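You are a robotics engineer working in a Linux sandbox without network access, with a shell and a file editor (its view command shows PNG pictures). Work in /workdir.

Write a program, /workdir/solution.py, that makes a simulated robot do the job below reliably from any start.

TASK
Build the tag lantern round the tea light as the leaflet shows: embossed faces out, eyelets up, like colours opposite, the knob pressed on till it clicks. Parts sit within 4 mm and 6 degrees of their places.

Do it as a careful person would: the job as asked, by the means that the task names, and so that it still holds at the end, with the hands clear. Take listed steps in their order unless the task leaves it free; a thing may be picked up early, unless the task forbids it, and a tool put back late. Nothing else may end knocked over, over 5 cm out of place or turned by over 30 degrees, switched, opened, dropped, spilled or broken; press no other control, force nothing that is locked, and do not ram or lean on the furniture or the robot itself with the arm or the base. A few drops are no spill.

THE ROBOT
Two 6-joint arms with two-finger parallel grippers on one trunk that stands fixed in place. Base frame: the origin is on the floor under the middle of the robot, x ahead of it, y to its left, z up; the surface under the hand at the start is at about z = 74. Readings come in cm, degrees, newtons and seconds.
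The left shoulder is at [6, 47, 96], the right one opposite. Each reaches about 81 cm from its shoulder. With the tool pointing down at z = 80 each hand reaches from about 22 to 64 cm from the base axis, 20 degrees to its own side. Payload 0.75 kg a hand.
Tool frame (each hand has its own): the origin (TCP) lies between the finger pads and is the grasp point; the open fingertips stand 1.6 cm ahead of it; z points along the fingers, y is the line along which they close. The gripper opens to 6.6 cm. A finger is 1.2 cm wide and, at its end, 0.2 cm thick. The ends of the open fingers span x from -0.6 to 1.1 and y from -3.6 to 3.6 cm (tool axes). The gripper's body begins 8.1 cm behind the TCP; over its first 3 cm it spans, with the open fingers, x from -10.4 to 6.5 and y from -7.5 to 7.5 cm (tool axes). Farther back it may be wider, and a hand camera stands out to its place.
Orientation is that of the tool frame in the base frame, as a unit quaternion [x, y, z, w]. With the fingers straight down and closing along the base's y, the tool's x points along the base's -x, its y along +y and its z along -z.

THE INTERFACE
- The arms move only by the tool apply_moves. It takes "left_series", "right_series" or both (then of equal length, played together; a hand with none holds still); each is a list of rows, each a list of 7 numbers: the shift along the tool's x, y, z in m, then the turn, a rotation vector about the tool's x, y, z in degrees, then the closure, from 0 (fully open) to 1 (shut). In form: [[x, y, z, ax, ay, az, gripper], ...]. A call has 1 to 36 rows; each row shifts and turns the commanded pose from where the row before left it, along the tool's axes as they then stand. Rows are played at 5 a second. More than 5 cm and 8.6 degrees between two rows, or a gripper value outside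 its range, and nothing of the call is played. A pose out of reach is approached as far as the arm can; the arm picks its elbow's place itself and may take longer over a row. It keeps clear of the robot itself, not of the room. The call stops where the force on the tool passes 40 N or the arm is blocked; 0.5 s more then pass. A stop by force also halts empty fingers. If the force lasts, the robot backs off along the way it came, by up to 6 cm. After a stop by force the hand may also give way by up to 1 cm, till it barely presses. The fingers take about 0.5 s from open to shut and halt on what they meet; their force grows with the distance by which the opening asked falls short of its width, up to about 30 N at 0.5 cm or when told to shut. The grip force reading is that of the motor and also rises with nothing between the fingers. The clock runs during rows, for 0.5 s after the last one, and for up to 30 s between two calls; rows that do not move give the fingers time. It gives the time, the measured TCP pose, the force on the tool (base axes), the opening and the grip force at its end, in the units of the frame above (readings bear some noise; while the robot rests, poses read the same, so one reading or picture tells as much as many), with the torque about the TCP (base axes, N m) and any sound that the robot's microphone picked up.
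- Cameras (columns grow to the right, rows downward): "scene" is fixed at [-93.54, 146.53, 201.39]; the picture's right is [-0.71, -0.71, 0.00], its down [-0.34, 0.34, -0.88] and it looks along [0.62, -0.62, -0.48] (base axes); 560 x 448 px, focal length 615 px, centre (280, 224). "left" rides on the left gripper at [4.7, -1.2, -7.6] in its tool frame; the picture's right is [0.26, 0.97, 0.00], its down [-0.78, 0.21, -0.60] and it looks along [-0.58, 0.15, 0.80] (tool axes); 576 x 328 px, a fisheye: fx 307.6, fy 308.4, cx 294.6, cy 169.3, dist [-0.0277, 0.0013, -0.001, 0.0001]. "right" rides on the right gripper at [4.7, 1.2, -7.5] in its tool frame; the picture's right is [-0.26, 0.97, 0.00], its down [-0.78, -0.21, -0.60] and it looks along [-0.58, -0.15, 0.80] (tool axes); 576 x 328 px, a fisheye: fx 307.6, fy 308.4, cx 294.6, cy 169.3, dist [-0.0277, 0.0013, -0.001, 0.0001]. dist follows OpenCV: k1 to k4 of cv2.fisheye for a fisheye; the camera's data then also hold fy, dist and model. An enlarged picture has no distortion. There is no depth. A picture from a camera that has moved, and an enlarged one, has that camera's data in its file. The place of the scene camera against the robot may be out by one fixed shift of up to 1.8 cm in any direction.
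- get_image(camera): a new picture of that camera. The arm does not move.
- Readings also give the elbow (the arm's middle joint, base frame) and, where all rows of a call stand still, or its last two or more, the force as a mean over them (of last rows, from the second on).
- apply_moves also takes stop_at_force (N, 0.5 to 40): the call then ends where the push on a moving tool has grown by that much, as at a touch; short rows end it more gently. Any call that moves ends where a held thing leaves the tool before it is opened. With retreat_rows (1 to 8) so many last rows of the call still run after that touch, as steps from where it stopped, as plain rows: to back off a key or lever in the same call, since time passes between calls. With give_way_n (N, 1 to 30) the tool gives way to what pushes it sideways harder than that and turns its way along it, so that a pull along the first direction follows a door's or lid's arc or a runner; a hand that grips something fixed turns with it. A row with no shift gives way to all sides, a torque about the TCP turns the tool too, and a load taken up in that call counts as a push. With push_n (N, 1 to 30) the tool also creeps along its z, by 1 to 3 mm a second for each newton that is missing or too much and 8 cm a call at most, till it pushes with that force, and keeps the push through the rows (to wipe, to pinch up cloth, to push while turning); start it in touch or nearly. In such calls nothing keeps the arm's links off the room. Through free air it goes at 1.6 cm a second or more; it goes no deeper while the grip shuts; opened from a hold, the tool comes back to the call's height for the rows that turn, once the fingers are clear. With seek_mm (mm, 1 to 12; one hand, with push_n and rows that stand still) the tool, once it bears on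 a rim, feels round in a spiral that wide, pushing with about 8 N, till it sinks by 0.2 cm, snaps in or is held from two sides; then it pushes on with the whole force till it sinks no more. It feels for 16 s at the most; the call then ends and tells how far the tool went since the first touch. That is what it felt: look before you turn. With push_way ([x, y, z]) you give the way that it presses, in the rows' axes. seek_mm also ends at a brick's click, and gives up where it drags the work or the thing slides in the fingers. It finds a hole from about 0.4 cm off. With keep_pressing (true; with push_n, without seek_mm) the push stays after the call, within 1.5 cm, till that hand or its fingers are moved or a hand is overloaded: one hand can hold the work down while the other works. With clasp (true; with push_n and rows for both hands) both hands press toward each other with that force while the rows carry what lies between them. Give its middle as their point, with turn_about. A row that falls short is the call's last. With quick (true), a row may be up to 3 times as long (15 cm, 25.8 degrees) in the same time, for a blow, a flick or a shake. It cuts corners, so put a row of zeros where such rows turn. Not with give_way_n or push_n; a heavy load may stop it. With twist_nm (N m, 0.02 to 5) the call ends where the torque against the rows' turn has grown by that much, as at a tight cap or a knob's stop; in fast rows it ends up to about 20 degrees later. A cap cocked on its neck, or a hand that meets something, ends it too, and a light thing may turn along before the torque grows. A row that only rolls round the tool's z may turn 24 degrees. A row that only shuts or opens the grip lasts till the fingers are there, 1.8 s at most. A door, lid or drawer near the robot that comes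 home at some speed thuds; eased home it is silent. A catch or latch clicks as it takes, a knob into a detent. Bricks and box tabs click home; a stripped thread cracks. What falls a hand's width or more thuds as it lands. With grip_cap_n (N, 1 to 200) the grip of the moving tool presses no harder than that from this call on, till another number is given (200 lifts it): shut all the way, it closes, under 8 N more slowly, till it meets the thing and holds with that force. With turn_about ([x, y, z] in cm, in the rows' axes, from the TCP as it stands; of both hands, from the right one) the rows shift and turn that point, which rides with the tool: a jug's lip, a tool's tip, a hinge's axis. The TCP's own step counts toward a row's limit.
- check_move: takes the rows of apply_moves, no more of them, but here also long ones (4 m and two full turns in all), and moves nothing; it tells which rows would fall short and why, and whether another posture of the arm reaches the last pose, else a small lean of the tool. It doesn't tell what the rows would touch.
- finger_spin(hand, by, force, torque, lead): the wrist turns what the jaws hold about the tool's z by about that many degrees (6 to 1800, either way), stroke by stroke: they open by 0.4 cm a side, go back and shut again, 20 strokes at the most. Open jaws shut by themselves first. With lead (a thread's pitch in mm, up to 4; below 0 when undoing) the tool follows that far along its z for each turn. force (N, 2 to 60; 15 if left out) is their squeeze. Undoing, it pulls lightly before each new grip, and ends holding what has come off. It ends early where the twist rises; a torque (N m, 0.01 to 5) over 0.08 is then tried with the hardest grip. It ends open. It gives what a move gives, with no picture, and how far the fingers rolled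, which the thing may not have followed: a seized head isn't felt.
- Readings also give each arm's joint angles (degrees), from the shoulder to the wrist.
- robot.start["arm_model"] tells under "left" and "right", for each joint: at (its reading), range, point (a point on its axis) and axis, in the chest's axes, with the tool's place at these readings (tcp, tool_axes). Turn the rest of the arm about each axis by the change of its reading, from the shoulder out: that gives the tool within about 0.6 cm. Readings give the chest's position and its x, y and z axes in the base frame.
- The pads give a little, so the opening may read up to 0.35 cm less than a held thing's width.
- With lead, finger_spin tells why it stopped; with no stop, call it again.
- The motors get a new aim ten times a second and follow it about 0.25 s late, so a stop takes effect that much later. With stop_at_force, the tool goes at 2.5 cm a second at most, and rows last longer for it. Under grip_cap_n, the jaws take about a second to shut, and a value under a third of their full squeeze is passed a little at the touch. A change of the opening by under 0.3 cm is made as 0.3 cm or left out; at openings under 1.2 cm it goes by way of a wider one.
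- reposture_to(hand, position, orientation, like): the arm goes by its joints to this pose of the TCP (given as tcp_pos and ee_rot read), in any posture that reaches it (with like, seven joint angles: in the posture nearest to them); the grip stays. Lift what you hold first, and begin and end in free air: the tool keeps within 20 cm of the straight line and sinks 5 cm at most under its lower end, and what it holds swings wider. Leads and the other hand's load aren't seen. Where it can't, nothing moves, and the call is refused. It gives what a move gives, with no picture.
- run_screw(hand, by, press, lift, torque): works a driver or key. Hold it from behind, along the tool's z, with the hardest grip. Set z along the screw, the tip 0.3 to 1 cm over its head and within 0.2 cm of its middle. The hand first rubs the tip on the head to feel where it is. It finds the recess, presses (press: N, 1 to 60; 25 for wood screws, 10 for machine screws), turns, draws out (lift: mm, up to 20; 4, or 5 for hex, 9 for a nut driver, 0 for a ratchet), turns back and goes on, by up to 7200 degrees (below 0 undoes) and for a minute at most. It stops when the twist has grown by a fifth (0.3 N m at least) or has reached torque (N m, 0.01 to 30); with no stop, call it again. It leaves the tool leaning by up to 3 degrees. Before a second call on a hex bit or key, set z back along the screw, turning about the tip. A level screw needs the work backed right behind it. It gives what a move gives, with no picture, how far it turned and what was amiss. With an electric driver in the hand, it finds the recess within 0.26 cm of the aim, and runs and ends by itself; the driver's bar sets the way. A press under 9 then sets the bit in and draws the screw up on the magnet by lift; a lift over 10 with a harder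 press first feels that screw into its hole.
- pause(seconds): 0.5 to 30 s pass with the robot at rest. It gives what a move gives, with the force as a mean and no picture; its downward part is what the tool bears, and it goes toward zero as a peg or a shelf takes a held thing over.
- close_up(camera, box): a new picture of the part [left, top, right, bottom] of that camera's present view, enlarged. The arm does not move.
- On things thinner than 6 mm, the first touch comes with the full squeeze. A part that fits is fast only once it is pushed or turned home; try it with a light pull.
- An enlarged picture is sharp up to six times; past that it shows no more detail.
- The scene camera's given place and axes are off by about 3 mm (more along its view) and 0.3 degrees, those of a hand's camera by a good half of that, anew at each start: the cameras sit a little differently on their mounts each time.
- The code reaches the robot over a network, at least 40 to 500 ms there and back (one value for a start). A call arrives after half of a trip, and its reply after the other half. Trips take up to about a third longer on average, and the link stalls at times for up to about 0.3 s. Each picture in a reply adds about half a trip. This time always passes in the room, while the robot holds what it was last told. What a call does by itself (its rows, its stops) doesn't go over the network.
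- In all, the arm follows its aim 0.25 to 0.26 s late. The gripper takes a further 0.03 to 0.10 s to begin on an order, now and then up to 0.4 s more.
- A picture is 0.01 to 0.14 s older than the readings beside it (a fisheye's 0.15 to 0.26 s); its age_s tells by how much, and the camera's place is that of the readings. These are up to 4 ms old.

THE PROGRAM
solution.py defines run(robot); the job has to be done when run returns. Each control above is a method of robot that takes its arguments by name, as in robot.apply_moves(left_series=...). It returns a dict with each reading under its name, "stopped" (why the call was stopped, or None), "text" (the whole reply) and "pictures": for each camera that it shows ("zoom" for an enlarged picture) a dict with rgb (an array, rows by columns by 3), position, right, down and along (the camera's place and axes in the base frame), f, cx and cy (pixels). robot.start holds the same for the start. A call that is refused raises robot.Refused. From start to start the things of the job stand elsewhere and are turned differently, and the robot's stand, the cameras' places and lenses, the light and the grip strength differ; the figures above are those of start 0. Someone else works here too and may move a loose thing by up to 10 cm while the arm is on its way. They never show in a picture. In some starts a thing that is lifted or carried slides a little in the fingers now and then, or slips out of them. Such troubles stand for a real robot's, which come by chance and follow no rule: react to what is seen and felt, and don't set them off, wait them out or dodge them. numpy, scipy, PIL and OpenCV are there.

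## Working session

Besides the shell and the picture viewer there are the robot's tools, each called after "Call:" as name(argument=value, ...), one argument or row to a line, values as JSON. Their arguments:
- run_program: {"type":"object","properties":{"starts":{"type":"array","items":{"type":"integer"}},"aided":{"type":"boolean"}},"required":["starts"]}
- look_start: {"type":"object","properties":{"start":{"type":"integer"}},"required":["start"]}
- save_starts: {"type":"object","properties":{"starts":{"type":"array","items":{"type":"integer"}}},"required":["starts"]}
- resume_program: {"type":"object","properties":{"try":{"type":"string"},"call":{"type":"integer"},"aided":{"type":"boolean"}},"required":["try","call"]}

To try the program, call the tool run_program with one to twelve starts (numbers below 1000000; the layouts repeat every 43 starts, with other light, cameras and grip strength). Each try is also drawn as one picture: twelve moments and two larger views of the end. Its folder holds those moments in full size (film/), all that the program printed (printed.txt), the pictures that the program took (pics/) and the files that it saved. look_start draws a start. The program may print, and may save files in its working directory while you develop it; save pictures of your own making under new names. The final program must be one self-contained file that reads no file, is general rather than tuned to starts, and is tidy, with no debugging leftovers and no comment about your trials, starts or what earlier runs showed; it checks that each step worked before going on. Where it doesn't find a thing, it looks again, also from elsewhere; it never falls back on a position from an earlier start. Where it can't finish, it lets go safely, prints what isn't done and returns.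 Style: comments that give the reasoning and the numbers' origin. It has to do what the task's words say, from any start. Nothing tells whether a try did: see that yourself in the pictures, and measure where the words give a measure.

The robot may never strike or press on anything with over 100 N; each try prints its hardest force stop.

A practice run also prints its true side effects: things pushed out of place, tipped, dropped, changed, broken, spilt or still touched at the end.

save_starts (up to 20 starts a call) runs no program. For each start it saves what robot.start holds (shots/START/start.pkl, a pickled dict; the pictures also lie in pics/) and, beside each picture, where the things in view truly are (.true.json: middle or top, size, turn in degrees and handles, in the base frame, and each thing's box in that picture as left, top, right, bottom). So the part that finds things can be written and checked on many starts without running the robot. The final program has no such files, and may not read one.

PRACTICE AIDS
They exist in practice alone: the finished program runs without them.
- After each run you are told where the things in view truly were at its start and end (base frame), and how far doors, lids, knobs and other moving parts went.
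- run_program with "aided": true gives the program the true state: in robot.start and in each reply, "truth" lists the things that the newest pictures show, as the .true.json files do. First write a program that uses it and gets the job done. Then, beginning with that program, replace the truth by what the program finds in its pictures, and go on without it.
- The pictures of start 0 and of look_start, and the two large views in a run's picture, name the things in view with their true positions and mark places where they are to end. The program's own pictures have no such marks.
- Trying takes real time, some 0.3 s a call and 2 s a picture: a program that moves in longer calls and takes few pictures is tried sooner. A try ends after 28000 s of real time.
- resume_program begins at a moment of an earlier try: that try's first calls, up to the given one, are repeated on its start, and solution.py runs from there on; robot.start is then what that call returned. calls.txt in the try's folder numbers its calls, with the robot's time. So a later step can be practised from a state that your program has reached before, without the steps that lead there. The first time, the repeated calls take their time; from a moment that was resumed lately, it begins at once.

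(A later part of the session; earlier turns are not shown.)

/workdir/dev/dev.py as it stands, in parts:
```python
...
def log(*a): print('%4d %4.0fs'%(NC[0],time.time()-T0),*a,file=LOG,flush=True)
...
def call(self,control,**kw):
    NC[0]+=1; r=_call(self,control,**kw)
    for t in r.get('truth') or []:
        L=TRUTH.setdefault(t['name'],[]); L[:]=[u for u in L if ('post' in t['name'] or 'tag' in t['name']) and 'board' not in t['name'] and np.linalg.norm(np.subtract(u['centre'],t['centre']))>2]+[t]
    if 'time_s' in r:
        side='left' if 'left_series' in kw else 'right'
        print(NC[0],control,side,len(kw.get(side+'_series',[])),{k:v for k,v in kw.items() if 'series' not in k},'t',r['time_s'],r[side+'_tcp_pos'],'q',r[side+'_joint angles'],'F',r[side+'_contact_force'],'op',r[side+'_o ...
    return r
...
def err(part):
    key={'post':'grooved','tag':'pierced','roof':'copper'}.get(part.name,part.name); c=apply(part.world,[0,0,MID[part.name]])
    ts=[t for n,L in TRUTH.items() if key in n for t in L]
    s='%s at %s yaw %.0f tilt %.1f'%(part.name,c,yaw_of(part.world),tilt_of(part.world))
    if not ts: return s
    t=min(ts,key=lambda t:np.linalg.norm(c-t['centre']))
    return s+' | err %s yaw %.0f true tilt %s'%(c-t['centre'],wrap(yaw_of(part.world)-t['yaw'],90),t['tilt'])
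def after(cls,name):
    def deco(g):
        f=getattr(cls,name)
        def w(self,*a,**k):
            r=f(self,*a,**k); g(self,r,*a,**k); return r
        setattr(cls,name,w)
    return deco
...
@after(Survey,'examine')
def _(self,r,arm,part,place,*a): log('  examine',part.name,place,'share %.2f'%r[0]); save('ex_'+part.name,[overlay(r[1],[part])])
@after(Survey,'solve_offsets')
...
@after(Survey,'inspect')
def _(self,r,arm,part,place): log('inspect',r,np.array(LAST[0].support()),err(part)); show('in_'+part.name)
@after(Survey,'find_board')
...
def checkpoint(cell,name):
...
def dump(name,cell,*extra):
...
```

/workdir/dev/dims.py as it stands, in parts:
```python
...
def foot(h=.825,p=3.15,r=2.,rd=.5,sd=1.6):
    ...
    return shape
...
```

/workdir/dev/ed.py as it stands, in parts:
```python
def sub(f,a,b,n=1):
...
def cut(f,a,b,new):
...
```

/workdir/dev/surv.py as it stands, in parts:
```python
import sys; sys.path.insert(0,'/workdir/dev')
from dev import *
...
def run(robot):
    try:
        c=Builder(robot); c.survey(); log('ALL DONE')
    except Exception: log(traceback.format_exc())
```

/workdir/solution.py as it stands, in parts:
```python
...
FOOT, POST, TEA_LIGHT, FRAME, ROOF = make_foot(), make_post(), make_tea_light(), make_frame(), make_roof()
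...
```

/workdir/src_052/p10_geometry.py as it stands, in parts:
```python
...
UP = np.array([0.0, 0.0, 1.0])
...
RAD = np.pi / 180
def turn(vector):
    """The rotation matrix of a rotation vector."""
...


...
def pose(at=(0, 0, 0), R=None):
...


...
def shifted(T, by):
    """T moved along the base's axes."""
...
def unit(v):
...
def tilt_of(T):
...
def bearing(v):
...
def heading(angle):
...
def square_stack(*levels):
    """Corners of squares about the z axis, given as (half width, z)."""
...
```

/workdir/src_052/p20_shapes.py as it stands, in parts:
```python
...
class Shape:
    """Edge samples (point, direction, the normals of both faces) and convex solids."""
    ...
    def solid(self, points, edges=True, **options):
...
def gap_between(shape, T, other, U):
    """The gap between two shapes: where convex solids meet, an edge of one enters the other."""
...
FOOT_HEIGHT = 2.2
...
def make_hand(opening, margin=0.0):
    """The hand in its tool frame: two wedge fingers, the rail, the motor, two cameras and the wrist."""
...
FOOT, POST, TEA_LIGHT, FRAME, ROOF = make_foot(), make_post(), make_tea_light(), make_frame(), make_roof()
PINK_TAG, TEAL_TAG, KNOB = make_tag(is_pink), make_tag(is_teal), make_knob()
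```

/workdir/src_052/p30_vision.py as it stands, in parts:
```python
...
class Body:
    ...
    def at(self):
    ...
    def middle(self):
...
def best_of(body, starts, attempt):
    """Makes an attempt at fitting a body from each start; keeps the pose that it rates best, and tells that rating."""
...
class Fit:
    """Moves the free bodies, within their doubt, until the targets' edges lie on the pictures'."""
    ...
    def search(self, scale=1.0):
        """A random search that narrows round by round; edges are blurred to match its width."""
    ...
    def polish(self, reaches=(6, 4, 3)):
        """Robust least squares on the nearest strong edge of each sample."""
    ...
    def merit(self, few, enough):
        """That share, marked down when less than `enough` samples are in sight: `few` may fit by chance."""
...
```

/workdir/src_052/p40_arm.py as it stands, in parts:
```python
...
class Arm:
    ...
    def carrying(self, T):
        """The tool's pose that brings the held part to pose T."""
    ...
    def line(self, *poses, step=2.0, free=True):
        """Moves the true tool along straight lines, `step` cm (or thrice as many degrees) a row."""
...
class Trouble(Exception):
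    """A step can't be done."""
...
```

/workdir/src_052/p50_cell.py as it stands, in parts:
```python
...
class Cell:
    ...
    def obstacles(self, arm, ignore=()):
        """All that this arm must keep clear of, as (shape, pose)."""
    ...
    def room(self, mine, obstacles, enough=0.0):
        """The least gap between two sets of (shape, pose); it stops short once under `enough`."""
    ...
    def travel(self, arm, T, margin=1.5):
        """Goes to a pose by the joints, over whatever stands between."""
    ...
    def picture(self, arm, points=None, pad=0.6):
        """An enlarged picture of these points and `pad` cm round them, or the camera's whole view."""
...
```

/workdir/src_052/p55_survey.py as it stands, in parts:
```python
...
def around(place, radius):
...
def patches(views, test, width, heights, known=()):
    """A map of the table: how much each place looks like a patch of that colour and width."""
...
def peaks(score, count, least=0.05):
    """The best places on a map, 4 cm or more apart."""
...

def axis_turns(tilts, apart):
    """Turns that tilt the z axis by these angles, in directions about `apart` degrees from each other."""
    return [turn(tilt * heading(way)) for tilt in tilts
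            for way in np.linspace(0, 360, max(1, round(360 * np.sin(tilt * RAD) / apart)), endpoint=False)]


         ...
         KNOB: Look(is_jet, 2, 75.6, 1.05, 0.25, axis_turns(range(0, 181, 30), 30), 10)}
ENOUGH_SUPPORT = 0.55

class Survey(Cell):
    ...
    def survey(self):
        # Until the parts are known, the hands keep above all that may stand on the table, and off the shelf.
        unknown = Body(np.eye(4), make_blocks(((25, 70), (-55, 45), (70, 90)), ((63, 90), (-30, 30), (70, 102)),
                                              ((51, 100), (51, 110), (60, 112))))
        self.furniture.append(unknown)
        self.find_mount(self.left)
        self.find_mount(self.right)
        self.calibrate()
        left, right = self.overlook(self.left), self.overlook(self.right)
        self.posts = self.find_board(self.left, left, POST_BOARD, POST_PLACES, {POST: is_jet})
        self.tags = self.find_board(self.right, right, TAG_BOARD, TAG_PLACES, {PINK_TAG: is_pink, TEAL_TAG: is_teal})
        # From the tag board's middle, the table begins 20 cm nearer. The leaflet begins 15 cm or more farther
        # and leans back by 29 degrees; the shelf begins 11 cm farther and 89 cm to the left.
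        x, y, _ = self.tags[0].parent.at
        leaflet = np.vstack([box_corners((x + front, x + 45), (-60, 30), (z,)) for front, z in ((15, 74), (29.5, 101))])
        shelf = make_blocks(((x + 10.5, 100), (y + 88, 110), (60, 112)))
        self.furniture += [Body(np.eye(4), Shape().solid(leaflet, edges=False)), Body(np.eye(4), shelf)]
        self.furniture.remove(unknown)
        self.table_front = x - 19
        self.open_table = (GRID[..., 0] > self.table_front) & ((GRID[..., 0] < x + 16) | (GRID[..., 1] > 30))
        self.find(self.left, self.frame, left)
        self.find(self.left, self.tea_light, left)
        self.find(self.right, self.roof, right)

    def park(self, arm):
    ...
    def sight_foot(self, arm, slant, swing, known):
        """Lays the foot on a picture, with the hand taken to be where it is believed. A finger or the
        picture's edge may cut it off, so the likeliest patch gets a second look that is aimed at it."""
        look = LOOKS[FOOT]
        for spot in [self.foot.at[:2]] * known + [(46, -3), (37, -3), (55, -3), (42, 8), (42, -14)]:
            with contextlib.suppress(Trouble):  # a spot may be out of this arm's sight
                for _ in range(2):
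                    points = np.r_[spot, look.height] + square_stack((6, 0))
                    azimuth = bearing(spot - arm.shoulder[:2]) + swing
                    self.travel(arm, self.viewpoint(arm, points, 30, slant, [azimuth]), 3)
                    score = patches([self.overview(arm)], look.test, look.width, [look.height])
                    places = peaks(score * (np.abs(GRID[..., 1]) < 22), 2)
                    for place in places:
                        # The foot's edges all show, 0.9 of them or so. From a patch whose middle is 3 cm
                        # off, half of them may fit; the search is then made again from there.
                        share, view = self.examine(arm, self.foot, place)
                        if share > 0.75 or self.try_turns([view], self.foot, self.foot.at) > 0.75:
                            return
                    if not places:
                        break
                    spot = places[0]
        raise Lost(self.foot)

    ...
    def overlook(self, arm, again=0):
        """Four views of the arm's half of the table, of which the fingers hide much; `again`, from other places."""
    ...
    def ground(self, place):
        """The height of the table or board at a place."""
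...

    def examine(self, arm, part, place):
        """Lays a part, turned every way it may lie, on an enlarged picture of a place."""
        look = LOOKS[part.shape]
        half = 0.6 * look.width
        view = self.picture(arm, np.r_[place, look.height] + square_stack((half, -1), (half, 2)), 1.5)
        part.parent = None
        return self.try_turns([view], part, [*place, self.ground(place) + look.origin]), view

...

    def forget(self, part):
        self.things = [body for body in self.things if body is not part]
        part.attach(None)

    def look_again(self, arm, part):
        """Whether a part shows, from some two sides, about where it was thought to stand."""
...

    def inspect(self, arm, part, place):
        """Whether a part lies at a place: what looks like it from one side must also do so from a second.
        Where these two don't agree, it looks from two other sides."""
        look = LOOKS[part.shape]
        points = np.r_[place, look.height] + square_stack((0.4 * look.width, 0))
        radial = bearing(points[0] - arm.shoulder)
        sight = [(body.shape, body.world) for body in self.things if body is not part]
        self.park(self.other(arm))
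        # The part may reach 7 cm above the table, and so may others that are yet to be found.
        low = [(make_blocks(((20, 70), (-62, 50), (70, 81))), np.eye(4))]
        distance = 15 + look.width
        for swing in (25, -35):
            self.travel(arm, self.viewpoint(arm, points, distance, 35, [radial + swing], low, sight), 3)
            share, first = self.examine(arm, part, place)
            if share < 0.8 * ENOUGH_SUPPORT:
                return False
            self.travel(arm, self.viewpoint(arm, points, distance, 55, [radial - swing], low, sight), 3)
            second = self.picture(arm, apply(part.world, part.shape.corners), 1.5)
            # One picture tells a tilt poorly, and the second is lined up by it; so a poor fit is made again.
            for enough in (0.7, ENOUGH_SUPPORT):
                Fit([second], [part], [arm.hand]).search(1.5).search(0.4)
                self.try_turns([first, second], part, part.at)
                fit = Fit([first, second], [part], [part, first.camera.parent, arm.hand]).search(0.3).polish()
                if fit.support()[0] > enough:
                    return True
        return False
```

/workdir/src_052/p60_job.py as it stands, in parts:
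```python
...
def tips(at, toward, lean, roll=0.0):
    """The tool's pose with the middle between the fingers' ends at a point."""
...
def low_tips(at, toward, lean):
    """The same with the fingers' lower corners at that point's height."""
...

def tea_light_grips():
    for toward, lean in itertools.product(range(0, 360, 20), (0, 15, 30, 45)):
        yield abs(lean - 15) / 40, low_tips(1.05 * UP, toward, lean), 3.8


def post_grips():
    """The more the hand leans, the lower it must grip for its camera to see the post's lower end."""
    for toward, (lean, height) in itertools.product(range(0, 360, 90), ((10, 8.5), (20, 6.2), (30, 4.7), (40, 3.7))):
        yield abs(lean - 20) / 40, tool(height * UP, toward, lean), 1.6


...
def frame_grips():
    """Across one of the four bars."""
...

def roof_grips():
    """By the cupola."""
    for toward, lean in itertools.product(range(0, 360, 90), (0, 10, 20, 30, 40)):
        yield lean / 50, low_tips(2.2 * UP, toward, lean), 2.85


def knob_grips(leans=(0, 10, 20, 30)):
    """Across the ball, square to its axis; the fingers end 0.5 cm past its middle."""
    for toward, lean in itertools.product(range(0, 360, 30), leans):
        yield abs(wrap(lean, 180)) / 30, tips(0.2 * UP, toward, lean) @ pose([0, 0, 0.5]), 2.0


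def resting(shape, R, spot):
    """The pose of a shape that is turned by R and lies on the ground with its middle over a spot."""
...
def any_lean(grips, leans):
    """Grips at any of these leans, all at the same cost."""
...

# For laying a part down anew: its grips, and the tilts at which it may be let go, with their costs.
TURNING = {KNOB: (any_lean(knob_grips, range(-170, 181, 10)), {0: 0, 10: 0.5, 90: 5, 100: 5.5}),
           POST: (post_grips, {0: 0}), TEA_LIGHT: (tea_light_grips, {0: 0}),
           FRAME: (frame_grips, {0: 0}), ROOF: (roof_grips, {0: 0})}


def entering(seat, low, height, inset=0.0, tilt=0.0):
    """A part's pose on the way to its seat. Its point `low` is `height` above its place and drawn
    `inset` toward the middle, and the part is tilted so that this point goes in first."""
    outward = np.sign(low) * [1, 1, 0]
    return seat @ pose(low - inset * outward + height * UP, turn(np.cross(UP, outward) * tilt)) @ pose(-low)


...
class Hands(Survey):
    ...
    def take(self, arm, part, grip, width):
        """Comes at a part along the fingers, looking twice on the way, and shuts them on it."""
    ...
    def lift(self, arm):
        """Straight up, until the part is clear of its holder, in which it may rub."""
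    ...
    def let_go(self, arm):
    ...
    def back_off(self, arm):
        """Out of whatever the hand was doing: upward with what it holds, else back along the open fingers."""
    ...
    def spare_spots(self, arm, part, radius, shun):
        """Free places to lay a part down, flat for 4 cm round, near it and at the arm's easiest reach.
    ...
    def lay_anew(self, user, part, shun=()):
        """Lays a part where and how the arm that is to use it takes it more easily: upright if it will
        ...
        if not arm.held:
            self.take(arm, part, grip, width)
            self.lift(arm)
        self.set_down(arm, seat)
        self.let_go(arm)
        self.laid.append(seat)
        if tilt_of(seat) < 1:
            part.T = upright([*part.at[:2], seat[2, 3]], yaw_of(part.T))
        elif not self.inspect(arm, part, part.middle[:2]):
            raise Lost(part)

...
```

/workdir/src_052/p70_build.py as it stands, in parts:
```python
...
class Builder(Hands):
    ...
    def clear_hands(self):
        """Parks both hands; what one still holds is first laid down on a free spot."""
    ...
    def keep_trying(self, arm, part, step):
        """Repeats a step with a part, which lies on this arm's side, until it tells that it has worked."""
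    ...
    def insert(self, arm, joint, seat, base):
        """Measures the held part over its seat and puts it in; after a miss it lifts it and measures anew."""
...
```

```bash
cd /workdir/dev && python - <<'EOF'
from ed import *
f='p55_survey.py'
cut(f,'def axis_turns(','ENOUGH_SUPPORT = ','''def axis_turns(tilts, apart, yaws=(0,)):
    """Turns that tilt the z axis by these angles, in directions about `apart` degrees from each other."""
    return [turn(tilt * heading(way)) @ turn([0, 0, yaw]) for tilt in tilts for yaw in yaws
            for way in np.linspace(0, 360, max(1, round(360 * np.sin(tilt * RAD) / apart)), endpoint=False)]


# How a loose part shows from afar (colour, width, height), and how it may lie: the height of its
# origin over the ground, the turns to try, and the doubt of its pose round each of them.
Look = collections.namedtuple("Look", "test width height origin turns doubt")
QUARTER = axis_turns((0,), 360, range(0, 90, 15))
LOOKS = {FOOT: Look(is_dark_wood, 10, 76.0, FOOT_HEIGHT, QUARTER, (0.7, 0.7, 1.2, 3, 3, 6)),
         FRAME: Look(is_dark_wood, 9, 76.3, 0.7, QUARTER, (0.7, 0.7, 0.6, 6, 6, 6)),
         ROOF: Look(is_red_copper, 8, 76.5, 1.3, QUARTER, (0.7, 0.7, 0.6, 7, 7, 6)),
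         TEA_LIGHT: Look(is_pale, 3.8, 76.0, 0.2, axis_turns((0, 15, 30), 20), (0.7, 0.7, 0.4, 7, 7, 6)),
         KNOB: Look(is_jet, 2, 75.6, 1.05, axis_turns(range(0, 181, 30), 30), (0.7, 0.7, 0.25, 10, 10, 6))}
# A part that has fallen may lean on something, or lie on its side; the roof then rests at 131 degrees.
WIDE = (0.9, 0.9, 0.9, 9, 9, 9)
TUMBLED = {FRAME: Look(is_dark_wood, 8, 78.0, 3.0, axis_turns((25, 50, 75), 25, (0, 30, 60)), WIDE),
           ROOF: Look(is_red_copper, 7, 78.5, 3.3, axis_turns((25, 50, 75, 105, 131), 25, (0, 30, 60)), WIDE),
           TEA_LIGHT: Look(is_pale, 3.4, 76.2, 1.9, axis_turns((60, 90, 120, 150), 25), (0.7, 0.7, 0.7, 9, 9, 6))}
''')
sub(f,'self.examine(arm, self.foot, place)','self.examine(arm, self.foot, look, place)')
sub(f,'self.try_turns([view], self.foot, self.foot.at)','self.try_turns([view], self.foot, look, self.foot.at)')
cut(f,'    def examine(','    def forget(','''    def examine(self, arm, part, look, place):
        """Lays a part, turned every way it may lie, on an enlarged picture of a place."""
        half = 0.6 * look.width
        view = self.picture(arm, np.r_[place, look.height] + square_stack((half, -1), (half, 2)), 1.5)
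        part.parent = None
        return self.try_turns([view], part, look, [*place, self.ground(place) + look.origin]), view

    def try_turns(self, views, part, look, at):
        part.doubt = np.array(look.doubt, float)
        return best_of(part, [pose(at, R) for R in look.turns],
                       lambda: Fit(views, [part], [part]).search().search(0.4).polish((5, 3)).merit(10, 40))

    def find(self, arm, part, views=None):
        """Finds a loose part: first its colour from afar, then its edges from two sides."""
        if part.name in ("post", "tag") and self.look_again(arm, part):
            return self.things.append(part)
        if part.shape not in LOOKS:
            raise Trouble(f"the {part.name} no longer stands, and can't be picked up lying flat")
        usual, other = LOOKS[part.shape], self.other(arm)
        tumbled = TUMBLED.get(part.shape, usual)
        hope = 1.0 * (self.open_table & ~around(self.foot.at, 6))
        for arm, again, look in ((arm, 0, usual), (arm, 1, usual), (other, 0, usual), (arm, 0, tumbled),
                                 (other, 0, tumbled), (arm, 2, usual), (other, 1, usual), (arm, 1, tumbled)):
            score = patches(views or self.overlook(arm, again), look.test, look.width, [look.height], self.things)
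            views = None
            hope.flat[(score * (hope > 0)).argmax()] = 1  # the likeliest place gets a look in every round
            for place in peaks(score * hope, 3):
                with contextlib.suppress(Trouble):  # a place may be out of this arm's sight
                    if self.inspect(arm, part, look, place):
                        return self.things.append(part)
                hope[around(place, 3)] *= 0.4  # so that others get their turn
        raise Trouble(f"the {part.name} is nowhere to be seen")

''')
sub(f,'def inspect(self, arm, part, place):','def inspect(self, arm, part, look, place):')
sub(f,'''other sides."""
        look = LOOKS[part.shape]
''','''other sides."""
''')
sub(f,'share, first = self.examine(arm, part, place)','share, first = self.examine(arm, part, look, place)')
sub(f,'self.try_turns([first, second], part, part.at)','self.try_turns([first, second], part, look, part.at)')
sub('p60_job.py','self.inspect(arm, part, part.middle[:2])','self.inspect(arm, part, LOOKS[part.shape], part.middle[:2])')
d='/workdir/dev/dev.py'
sub(d,"def _(self,r,arm,part,place,*a): log('  examine',part.name,place,","def _(self,r,arm,part,look,place): log('  examine',part.name,len(look.turns),place,")
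sub(d,"def _(self,r,arm,part,place): log('inspect'","def _(self,r,arm,part,look,place): log('inspect'")
EOF
cat > /workdir/dev/tumble.py <<'EOF'
import sys; sys.path.insert(0,'/workdir/dev')
from dev import *
import dev
_ex=Survey.examine
FIRST=[None]; ON=[False]
def examine(self,arm,part,look,place):
    r=_ex(self,arm,part,look,place)
    if ON[0]: dump('one_%d'%NC[0],self,part,place,r[1],TRUTH)
    return r
Survey.examine=examine
@after(Survey,'overlook')
def _(self,r,*a):
    if ON[0]: dump('over_%d'%NC[0],self,r,TRUTH)
def tip(c,arm,part,grips,tilt,near,rng):
    """lets the part go tilted, on open ground or beside something"""
    size=part.shape.high-part.shape.low
    def seats(grip):
        for yaw in range(0,360,30):
            for way in (1,-1):
                R=turn([0,0,yaw])@turn([0,way*tilt,0])@turn([0,0,90-bearing(grip[:3,1])])
                if near is None:
                    for k,spot in enumerate(c.spare_spots(arm,part,np.linalg.norm(size)/2,[])[:1] if False else SPOTS): yield rng.random()*.5+k/10,shifted(resting(part.shape,R,spot),.4*UP)
                else:
                    for b in near:
                        d=unit(R[:,2]*[1,1,0])
                        for off in np.arange(2,8,.4):
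                            p=b.at+d*off; T=shifted(resting(part.shape,R,np.r_[p[:2],c.ground(p)]),.4*UP)
                            if c.room([(part.shape,T)],c.obstacles(arm,[part]))>.25:
                                if off<6: yield rng.random()*.5,T
                                break
    SPOTS=c.spare_spots(arm,part,np.linalg.norm(size)/2,[])[:4]
    plan=c.plan(arm,part,grips,seats,3)
    if not plan: log('cannot tip'); return False
    grip,width,seat=plan
    c.park(c.other(arm)); c.take(arm,part,grip,width); c.lift(arm)
    c.travel(arm,arm.carrying(shifted(seat,3*UP)),.3); arm.line(arm.carrying(seat),step=.6,free=False)
    c.let_go(arm); c.link.call('pause',seconds=2); c.park(arm); c.forget(part)
    return True
def run(robot):
    try:
        c=Builder(robot); c.survey(); rng=np.random.default_rng(int(abs(c.foot.at[0])*1000))
        with contextlib.suppress(Trouble): c.find(c.right,c.knob)
        which=rng.integers(2)
        jobs=[(c.right,c.roof,[(0,*g[1:]) for g in roof_grips()],(55,c.tags) if which else (100,None)),
              (c.left,c.frame,[(0,*g[1:]) for g in frame_grips()],(rng.choice([45,65]),c.posts)),
              (c.left,c.tea_light,[(0,*g[1:]) for g in tea_light_grips()],(rng.choice([85,100]),None))]
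        for arm,part,grips,(tilt,near) in jobs:
            try:
                log('#### TIP',part.name,tilt,near is not None)
                ON[0]=False
                if not tip(c,arm,part,grips,tilt,near,rng): continue
                checkpoint(c,'tip%d'%NC[0]); ON[0]=True
                c.find(arm,part); log('#### FOUND',err(part)); ON[0]=False
                def step():
                    if tilt_of(part.world)<15 and not c.worker.held: return True
                    c.lay_anew(arm,part)
                c.keep_trying(arm,part,step); c.park(c.worker); c.forget(part); c.find(arm,part); log('#### RIGHTED',err(part))
            except Trouble as t:
                log('#### FAILED',part.name,t,[t for n,L in TRUTH.items() if part.name in n for t in [(L[-1]['centre'],L[-1]['tilt'])]])
                with contextlib.suppress(Trouble): c.back_off(c.worker); c.clear_hands()
        log('ALL DONE')
    except Exception: log(traceback.format_exc())
EOF
python -c "import tumble" && rm -f log.txt moves.txt; python - <<'EOF'
from load import *
print({k:len(v.turns) for k,v in zip('frame roof tea'.split(),TUMBLED.values())}, len(QUARTER))
# how far a roof grip's fingers keep off the roof's slope and eaves, by lean
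body=Shape().solid(square_stack((4.3,0),(4.3,.2),(1.47,1.97)))
for lean in range(0,121,10):
    print(lean,[ (z,round(float(gap_between(make_hand(2.98),low_tips(z*UP,0,lean),body,np.eye(4))),2)) for z in (2.2,2.4,2.6,2.8)])
EOF
```

```text
{'frame': 93, 'roof': 168, 'tea': 45} 6
0 [(2.2, 0.23), (2.4, 0.43), (2.6, 0.63), (2.8, 0.83)]
10 [(2.2, 0.23), (2.4, 0.43), (2.6, 0.63), (2.8, 0.77)]
20 [(2.2, 0.23), (2.4, 0.43), (2.6, 0.63), (2.8, 0.83)]
30 [(2.2, 0.23), (2.4, 0.43), (2.6, 0.61), (2.8, 0.78)]
40 [(2.2, 0.22), (2.4, 0.38), (2.6, 0.53), (2.8, 0.68)]
50 [(2.2, 0.21), (2.4, 0.4), (2.6, 0.59), (2.8, 0.77)]
60 [(2.2, 0.23), (2.4, 0.43), (2.6, 0.63), (2.8, 0.83)]
70 [(2.2, 0.23), (2.4, 0.43), (2.6, 0.63), (2.8, 0.83)]
80 [(2.2, 0.06), (2.4, 0.19), (2.6, 0.39), (2.8, 0.59)]
90 [(2.2, -0.18), (2.4, 0.01), (2.6, 0.12), (2.8, 0.29)]
100 [(2.2, -0.55), (2.4, -0.38), (2.6, -0.21), (2.8, -0.04)]
110 [(2.2, -0.8), (2.4, -0.71), (2.6, -0.68), (2.8, -0.6)]
120 [(2.2, -0.83), (2.4, -0.84), (2.6, -0.67), (2.8, -0.79)]
```

```bash
cd /workdir/dev && python - <<'EOF'
from ed import *
f='p60_job.py'
cut(f,'def tea_light_grips():','def post_grips','''def tea_light_grips(leans=(0, 15, 30, 45)):
    """From above, the fingers keep off the foot; from the side, they end 6 mm past the middle of its wall."""
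    for toward, lean in itertools.product(range(0, 360, 20), leans):
        from_side = tips(0.85 * UP, toward, lean) @ pose([0, 0, 0.6])
        yield abs(lean - 15) / 40, from_side if lean > 45 else low_tips(1.05 * UP, toward, lean), 3.8


''')
cut(f,'def roof_grips():','def knob_grips','''def roof_grips(leans=(0, 10, 20, 30, 40)):
    """By the cupola; past 70 degrees the fingers must lie higher to clear the slope."""
    for toward, lean in itertools.product(range(0, 360, 90), leans):
        yield lean / 50, low_tips((2.2 + max(0, lean - 70) / 35) * UP, toward, lean), 2.85


''')
cut(f,'# For laying a part down anew','def entering','''# For laying a part down anew: its grips, and the tilts at which it may be let go, with their costs.
# Up to 40 degrees, the roof and the tea light settle upright by themselves.
TURNING = {KNOB: (any_lean(knob_grips, range(-170, 181, 10)), {0: 0, 10: 0.5, 90: 5, 100: 5.5}),
           TEA_LIGHT: (lambda: tea_light_grips(range(0, 121, 15)), {0: 0, 20: 4, 40: 6}),
           ROOF: (lambda: roof_grips(range(0, 91, 10)), {0: 0, 20: 4, 40: 6}),
           POST: (post_grips, {0: 0}), FRAME: (frame_grips, {0: 0})}


''')
EOF
sed -i 's/\[(0,\*g\[1:\]) for g in roof_grips()\]/[(0,*g[1:]) for g in roof_grips(range(0,71,10))]/; s/\[(0,\*g\[1:\]) for g in tea_light_grips()\]/[(0,*g[1:]) for g in tea_light_grips(range(0,76,15))]/; s/rng.choice(\[85,100\])/rng.choice([90,115])/' tumble.py
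python -c "import tumble" && rm -f log.txt moves.txt; cp tumble.py ../solution.py
```

```text
(no output)
```

Call:
run_program(
  starts=[603,604,605,606,607,608],
  aided=true,
)

```text
start 603: the program ran to its end; ended at 288 s after 122 calls; force stops 0; side effects: none; picture: runs/055_start603/film.png
truly, at the start (base frame, cm): lantern foot middle [50.5, 1.0, 75.1], turned -37.0 degrees; battery tea light middle [51.9, 12.1, 76.3], turned 124.0 degrees; grooved post middle [63.2, 34.3, 81.5], turned -96.0 degrees; grooved post middle [62.6, 28.4, 81.5], turned -96.0 degrees; grooved post middle [62.0, 22.4, 81.5], turned -96.0 degrees; grooved post middle [61.5, 16.4, 81.5], turned -96.0 degrees; pink pierced tag middle [54.0, -23.0, 80.2], turned -90.0 degrees; teal pierced tag middle [54.0, -34.0, 80.2], turned -90.0 degrees; pink pierced tag middle [60.0, -34.0, 80.2], turned -90.0 degrees; teal pierced tag middle [60.0, -23.0, 80.2], turned -90.0 degrees; lantern top frame middle [48.7, 34.2, 76.1], turned 45.0 degrees; copper roof middle [47.6, -16.9, 77.5], turned -84.0 degrees; roof knob middle [47.5, -43.1, 75.1], turned 136.0 degrees; lantern tag board middle [50.0, -28.5, 75.5], turned -90.0 degrees
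truly, at the end (base frame, cm): lantern foot middle [50.5, 1.0, 75.1], turned -37.0 degrees; battery tea light middle [51.9, 12.1, 76.3], turned 124.0 degrees; grooved post middle [63.2, 34.3, 81.5], turned -96.0 degrees; grooved post middle [62.6, 28.4, 81.5], turned -96.0 degrees; grooved post middle [62.8, 22.4, 81.5], turned -96.0 degrees; grooved post middle [61.5, 16.4, 81.5], turned -96.0 degrees; pink pierced tag middle [54.0, -23.0, 80.2], turned -90.0 degrees; teal pierced tag middle [54.0, -34.0, 80.2], turned -90.0 degrees; pink pierced tag middle [60.0, -34.0, 80.2], turned -90.0 degrees; teal pierced tag middle [60.0, -23.0, 80.2], turned -90.0 degrees; lantern top frame middle [56.8, 22.4, 76.1], turned -2.0 degrees; copper roof middle [47.6, -16.9, 77.5], turned -84.0 degrees; roof knob middle [47.5, -43.1, 75.1], turned 136.0 degrees; lantern post board middle [53.9, 26.2, 75.1], turned -96.0 degrees; lantern tag board middle [50.0, -28.5, 75.5], turned -90.0 degrees

start 604: the program ran to its end; ended at 973 s after 384 calls; force stops 0; side effects: none; picture: runs/055_start604/film.png
truly, at the start (base frame, cm): lantern foot middle [51.3, 2.7, 75.1], turned -148.0 degrees; battery tea light middle [39.8, 12.5, 76.3], turned 160.0 degrees; grooved post middle [53.5, 35.5, 81.5], turned -90.0 degrees; grooved post middle [53.5, 29.5, 81.5], turned -90.0 degrees; grooved post middle [53.5, 23.5, 81.5], turned -90.0 degrees; grooved post middle [53.5, 17.5, 81.5], turned -90.0 degrees; pink pierced tag middle [48.7, -20.9, 80.2], turned -85.0 degrees; teal pierced tag middle [49.7, -31.8, 80.2], turned -85.0 degrees; pink pierced tag middle [55.7, -31.3, 80.2], turned -85.0 degrees; teal pierced tag middle [54.7, -20.3, 80.2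], turned -85.0 degrees; lantern top frame middle [46.8, 29.5, 75.8], turned -88.0 degrees; copper roof middle [34.2, -16.1, 77.5], turned -107.0 degrees; roof knob middle [44.0, -43.0, 75.1], turned 13.0 degrees; lantern tag board middle [45.2, -26.7, 75.5], turned -85.0 degrees; lantern post board middle [45.0, 26.5, 75.1], turned -90.0 degrees
truly, at the end (base frame, cm): lantern foot middle [51.3, 2.7, 75.1], turned -148.0 degrees; battery tea light middle [39.4, 21.9, 76.6], turned -52.0 degrees; grooved post middle [53.7, 34.6, 81.5], turned -90.0 degrees; grooved post middle [53.7, 29.4, 81.5], turned -90.0 degrees; grooved post middle [53.7, 23.4, 81.5], turned -90.0 degrees; grooved post middle [53.7, 17.4, 81.5], turned -90.0 degrees; pink pierced tag middle [48.7, -20.9, 80.2], turned -85.0 degrees; teal pierced tag middle [49.7, -31.8, 80.2], turned -85.0 degrees; pink pierced tag middle [55.7, -31.3, 80.2], turned -85.0 degrees; lantern top frame middle [37.1, 0.9, 74.5], turned -90.0 degrees; copper roof middle [40.4, -34.3, 77.4], turned 89.0 degrees; roof knob middle [44.0, -43.0, 75.1], turned 13.0 degrees; lantern post board middle [45.2, 26.4, 75.1], turned -90.0 degrees; lantern tag board middle [45.2, -26.7, 75.5], turned -85.0 degrees

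start 605: the program ran to its end; ended at 833 s after 374 calls; force stops 0; side effects: none; picture: runs/055_start605/film.png
truly, at the start (base frame, cm): lantern foot middle [49.8, -6.7, 75.1], turned 95.0 degrees; battery tea light middle [48.3, 18.6, 76.6], turned 117.0 degrees; grooved post middle [54.1, 34.2, 81.5], turned -76.0 degrees; grooved post middle [55.5, 28.3, 81.5], turned -76.0 degrees; grooved post middle [56.9, 22.5, 81.5], turned -76.0 degrees; grooved post middle [58.3, 16.7, 81.5], turned -76.0 degrees; pink pierced tag middle [48.8, -22.1, 80.2], turned -88.0 degrees; teal pierced tag middle [49.2, -33.1, 80.2], turned -88.0 degrees; pink pierced tag middle [55.2, -32.9, 80.2], turned -88.0 degrees; teal pierced tag middle [54.8, -21.9, 80.2], turned -88.0 degrees; lantern top frame middle [38.5, 35.4, 75.4], turned -70.0 degrees; copper roof middle [30.8, -33.3, 77.2], turned -139.0 degrees; roof knob middle [40.9, -31.8, 75.9], turned -100.0 degrees; lantern tag board middle [45.0, -27.7, 75.5], turned -88.0 degrees; lantern post board middle [47.9, 23.4, 75.1], turned -76.0 degrees
truly, at the end (base frame, cm): lantern foot middle [49.8, -6.7, 75.1], turned 95.0 degrees; battery tea light middle [43.6, 20.4, 76.6], turned -46.0 degrees; grooved post middle [54.3, 33.4, 81.5], turned -76.0 degrees; grooved post middle [55.5, 28.3, 81.5], turned -76.0 degrees; grooved post middle [56.9, 22.5, 81.5], turned -76.0 degrees; pink pierced tag middle [48.8, -22.1, 80.2], turned -88.0 degrees; teal pierced tag middle [49.2, -33.1, 80.2], turned -88.0 degrees; pink pierced tag middle [55.2, -32.9, 80.2], turned -88.0 degrees; teal pierced tag middle [54.8, -21.9, 80.2], turned -88.0 degrees; lantern top frame middle [47.5, 43.9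, 74.5], turned -179.0 degrees; copper roof middle [36.4, -7.9, 76.6], turned -179.0 degrees; roof knob middle [40.9, -31.8, 75.9], turned -100.0 degrees; lantern post board middle [47.9, 23.4, 75.1], turned -76.0 degrees; lantern tag board middle [45.0, -27.7, 75.5], turned -88.0 degrees

start 606: the program ran to its end; ended at 435 s after 191 calls; force stops 0; side effects: none; picture: runs/055_start606/film.png
truly, at the start (base frame, cm): lantern foot middle [50.0, -4.3, 75.1], turned -173.0 degrees; battery tea light middle [34.0, 12.8, 76.3], turned -173.0 degrees; grooved post middle [56.7, 34.2, 81.5], turned -95.0 degrees; grooved post middle [56.2, 28.2, 81.5], turned -95.0 degrees; grooved post middle [55.7, 22.2, 81.5], turned -95.0 degrees; grooved post middle [55.2, 16.2, 81.5], turned -95.0 degrees; pink pierced tag middle [48.7, -21.8, 80.2], turned -95.0 degrees; teal pierced tag middle [47.7, -32.8, 80.2], turned -95.0 degrees; pink pierced tag middle [53.7, -33.3, 80.2], turned -95.0 degrees; teal pierced tag middle [54.7, -22.3, 80.2], turned -95.0 degrees; lantern top frame middle [48.5, 31.7, 76.0], turned -24.0 degrees; copper roof middle [30.3, -19.5, 77.1], turned -179.0 degrees; roof knob middle [40.0, -29.0, 75.9], turned 149.0 degrees; lantern tag board middle [44.2, -26.9, 75.5], turned -95.0 degrees; lantern post board middle [47.5, 25.9, 75.1], turned -95.0 degrees
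truly, at the end (base frame, cm): lantern foot middle [50.0, -4.3, 75.1], turned -173.0 degrees; battery tea light middle [34.0, 12.8, 76.3], turned -173.0 degrees; grooved post middle [56.7, 34.2, 81.5], turned -95.0 degrees; grooved post middle [56.2, 28.2, 81.5], turned -95.0 degrees; grooved post middle [55.7, 22.2, 81.5], turned -95.0 degrees; grooved post middle [56.0, 16.7, 81.6], turned -94.0 degrees; pink pierced tag middle [48.7, -21.8, 80.2], turned -95.0 degrees; teal pierced tag middle [47.7, -32.8, 80.2], turned -95.0 degrees; pink pierced tag middle [53.7, -33.3, 80.2], turned -95.0 degrees; teal pierced tag middle [54.7, -22.3, 80.2], turned -95.0 degrees; lantern top frame middle [50.4, 12.9, 76.0], turned 123.0 degrees; copper roof middle [38.3, -46.8, 76.6], turned -179.0 degrees; roof knob middle [38.7, -29.1, 75.9], turned 152.0 degrees; lantern post board middle [47.5, 25.9, 75.1], turned -95.0 degrees; lantern tag board middle [44.2, -26.9, 75.5], turned -95.0 degrees; lantern leaflet middle [75.8, -6.6, 87.3], turned -88.0 degrees

start 607: the program ran to its end; ended at 615 s after 267 calls; force stops 0; side effects: none; picture: runs/055_start607/film.png
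truly, at the start (base frame, cm): lantern foot middle [55.5, -6.5, 75.1], turned 133.0 degrees; battery tea light middle [50.5, 10.0, 76.6], turned -52.0 degrees; grooved post middle [60.8, 28.2, 81.5], turned -89.0 degrees; grooved post middle [60.8, 22.2, 81.5], turned -89.0 degrees; grooved post middle [60.9, 16.2, 81.5], turned -89.0 degrees; grooved post middle [61.0, 10.3, 81.5], turned -89.0 degrees; pink pierced tag middle [54.3, -25.6, 80.2], turned -88.0 degrees; teal pierced tag middle [54.7, -36.6, 80.2], turned -88.0 degrees; pink pierced tag middle [60.7, -36.3, 80.2], turned -88.0 degrees; teal pierced tag middle [60.3, -25.3, 80.2], turned -88.0 degrees; lantern top frame middle [49.1, 28.1, 76.0], turned 152.0 degrees; copper roof middle [37.1, -41.5, 77.3], turned -67.0 degrees; roof knob middle [46.4, -35.5, 75.9], turned 127.0 degrees; lantern tag board middle [50.5, -31.2, 75.5], turned -88.0 degrees
truly, at the end (base frame, cm): lantern foot middle [55.5, -6.5, 75.1], turned 133.0 degrees; battery tea light middle [44.2, 15.8, 76.6], turned -42.0 degrees; grooved post middle [60.8, 27.5, 81.5], turned -89.0 degrees; grooved post middle [60.8, 22.2, 81.5], turned -89.0 degrees; grooved post middle [60.9, 16.2, 81.5], turned -89.0 degrees; grooved post middle [61.0, 10.2, 81.5], turned -89.0 degrees; pink pierced tag middle [54.3, -25.6, 80.2], turned -88.0 degrees; teal pierced tag middle [54.7, -36.6, 80.2], turned -88.0 degrees; pink pierced tag middle [60.7, -36.3, 80.2], turned -88.0 degrees; teal pierced tag middle [60.3, -25.3, 80.2], turned -88.0 degrees; lantern top frame middle [47.9, 40.0, 74.5], turned 60.0 degrees; copper roof middle [37.1, -41.5, 77.3], turned -67.0 degrees; roof knob middle [46.4, -35.5, 75.9], turned 127.0 degrees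; lantern post board middle [52.4, 19.2, 75.1], turned -89.0 degrees; lantern tag board middle [50.5, -31.2, 75.5], turned -88.0 degrees

start 608: the program ran to its end; ended at 961 s after 382 calls; force stops 0; side effects: none; picture: runs/055_start608/film.png
truly, at the start (base frame, cm): lantern foot middle [44.2, -3.4, 75.1], turned -58.0 degrees; battery tea light middle [39.1, 11.1, 76.6], turned 27.0 degrees; grooved post middle [53.5, 30.5, 81.5], turned -90.0 degrees; grooved post middle [53.5, 24.5, 81.5], turned -90.0 degrees; grooved post middle [53.5, 18.5, 81.5], turned -90.0 degrees; grooved post middle [53.5, 12.5, 81.5], turned -90.0 degrees; pink pierced tag middle [47.4, -24.8, 80.2], turned -87.0 degrees; teal pierced tag middle [48.0, -35.8, 80.2], turned -87.0 degrees; pink pierced tag middle [53.9, -35.5, 80.2], turned -87.0 degrees; teal pierced tag middle [53.4, -24.5, 80.2], turned -87.0 degrees; lantern top frame middle [44.7, 25.7, 76.0], turned -20.0 degrees; copper roof middle [37.3, -26.3, 77.6], turned -87.0 degrees; lantern tag board middle [43.7, -30.5, 75.5], turned -87.0 degrees; inking leaflet middle [68.0, 86.0, 85.3], turned -90.0 degrees
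truly, at the end (base frame, cm): lantern foot middle [44.2, -3.4, 75.1], turned -58.0 degrees; battery tea light middle [36.7, 19.2, 76.6], turned 72.0 degrees; grooved post middle [53.5, 30.5, 81.5], turned -90.0 degrees; grooved post middle [53.5, 24.5, 81.5], turned -90.0 degrees; grooved post middle [53.5, 18.5, 81.5], turned -90.0 degrees; grooved post middle [54.3, 12.5, 81.5], turned -90.0 degrees; pink pierced tag middle [47.4, -24.8, 80.2], turned -87.0 degrees; teal pierced tag middle [48.0, -35.8, 80.2], turned -87.0 degrees; pink pierced tag middle [54.0, -35.5, 80.2], turned -87.0 degrees; teal pierced tag middle [53.4, -24.5, 80.2], turned -87.0 degrees; lantern top frame middle [48.5, 8.8, 76.0], turned -62.0 degrees; copper roof middle [38.4, -36.9, 77.4], turned -89.0 degrees; lantern post board middle [45.0, 21.5, 75.1], turned -90.0 degrees; lantern tag board middle [43.7, -30.5, 75.5], turned -87.0 degrees
```

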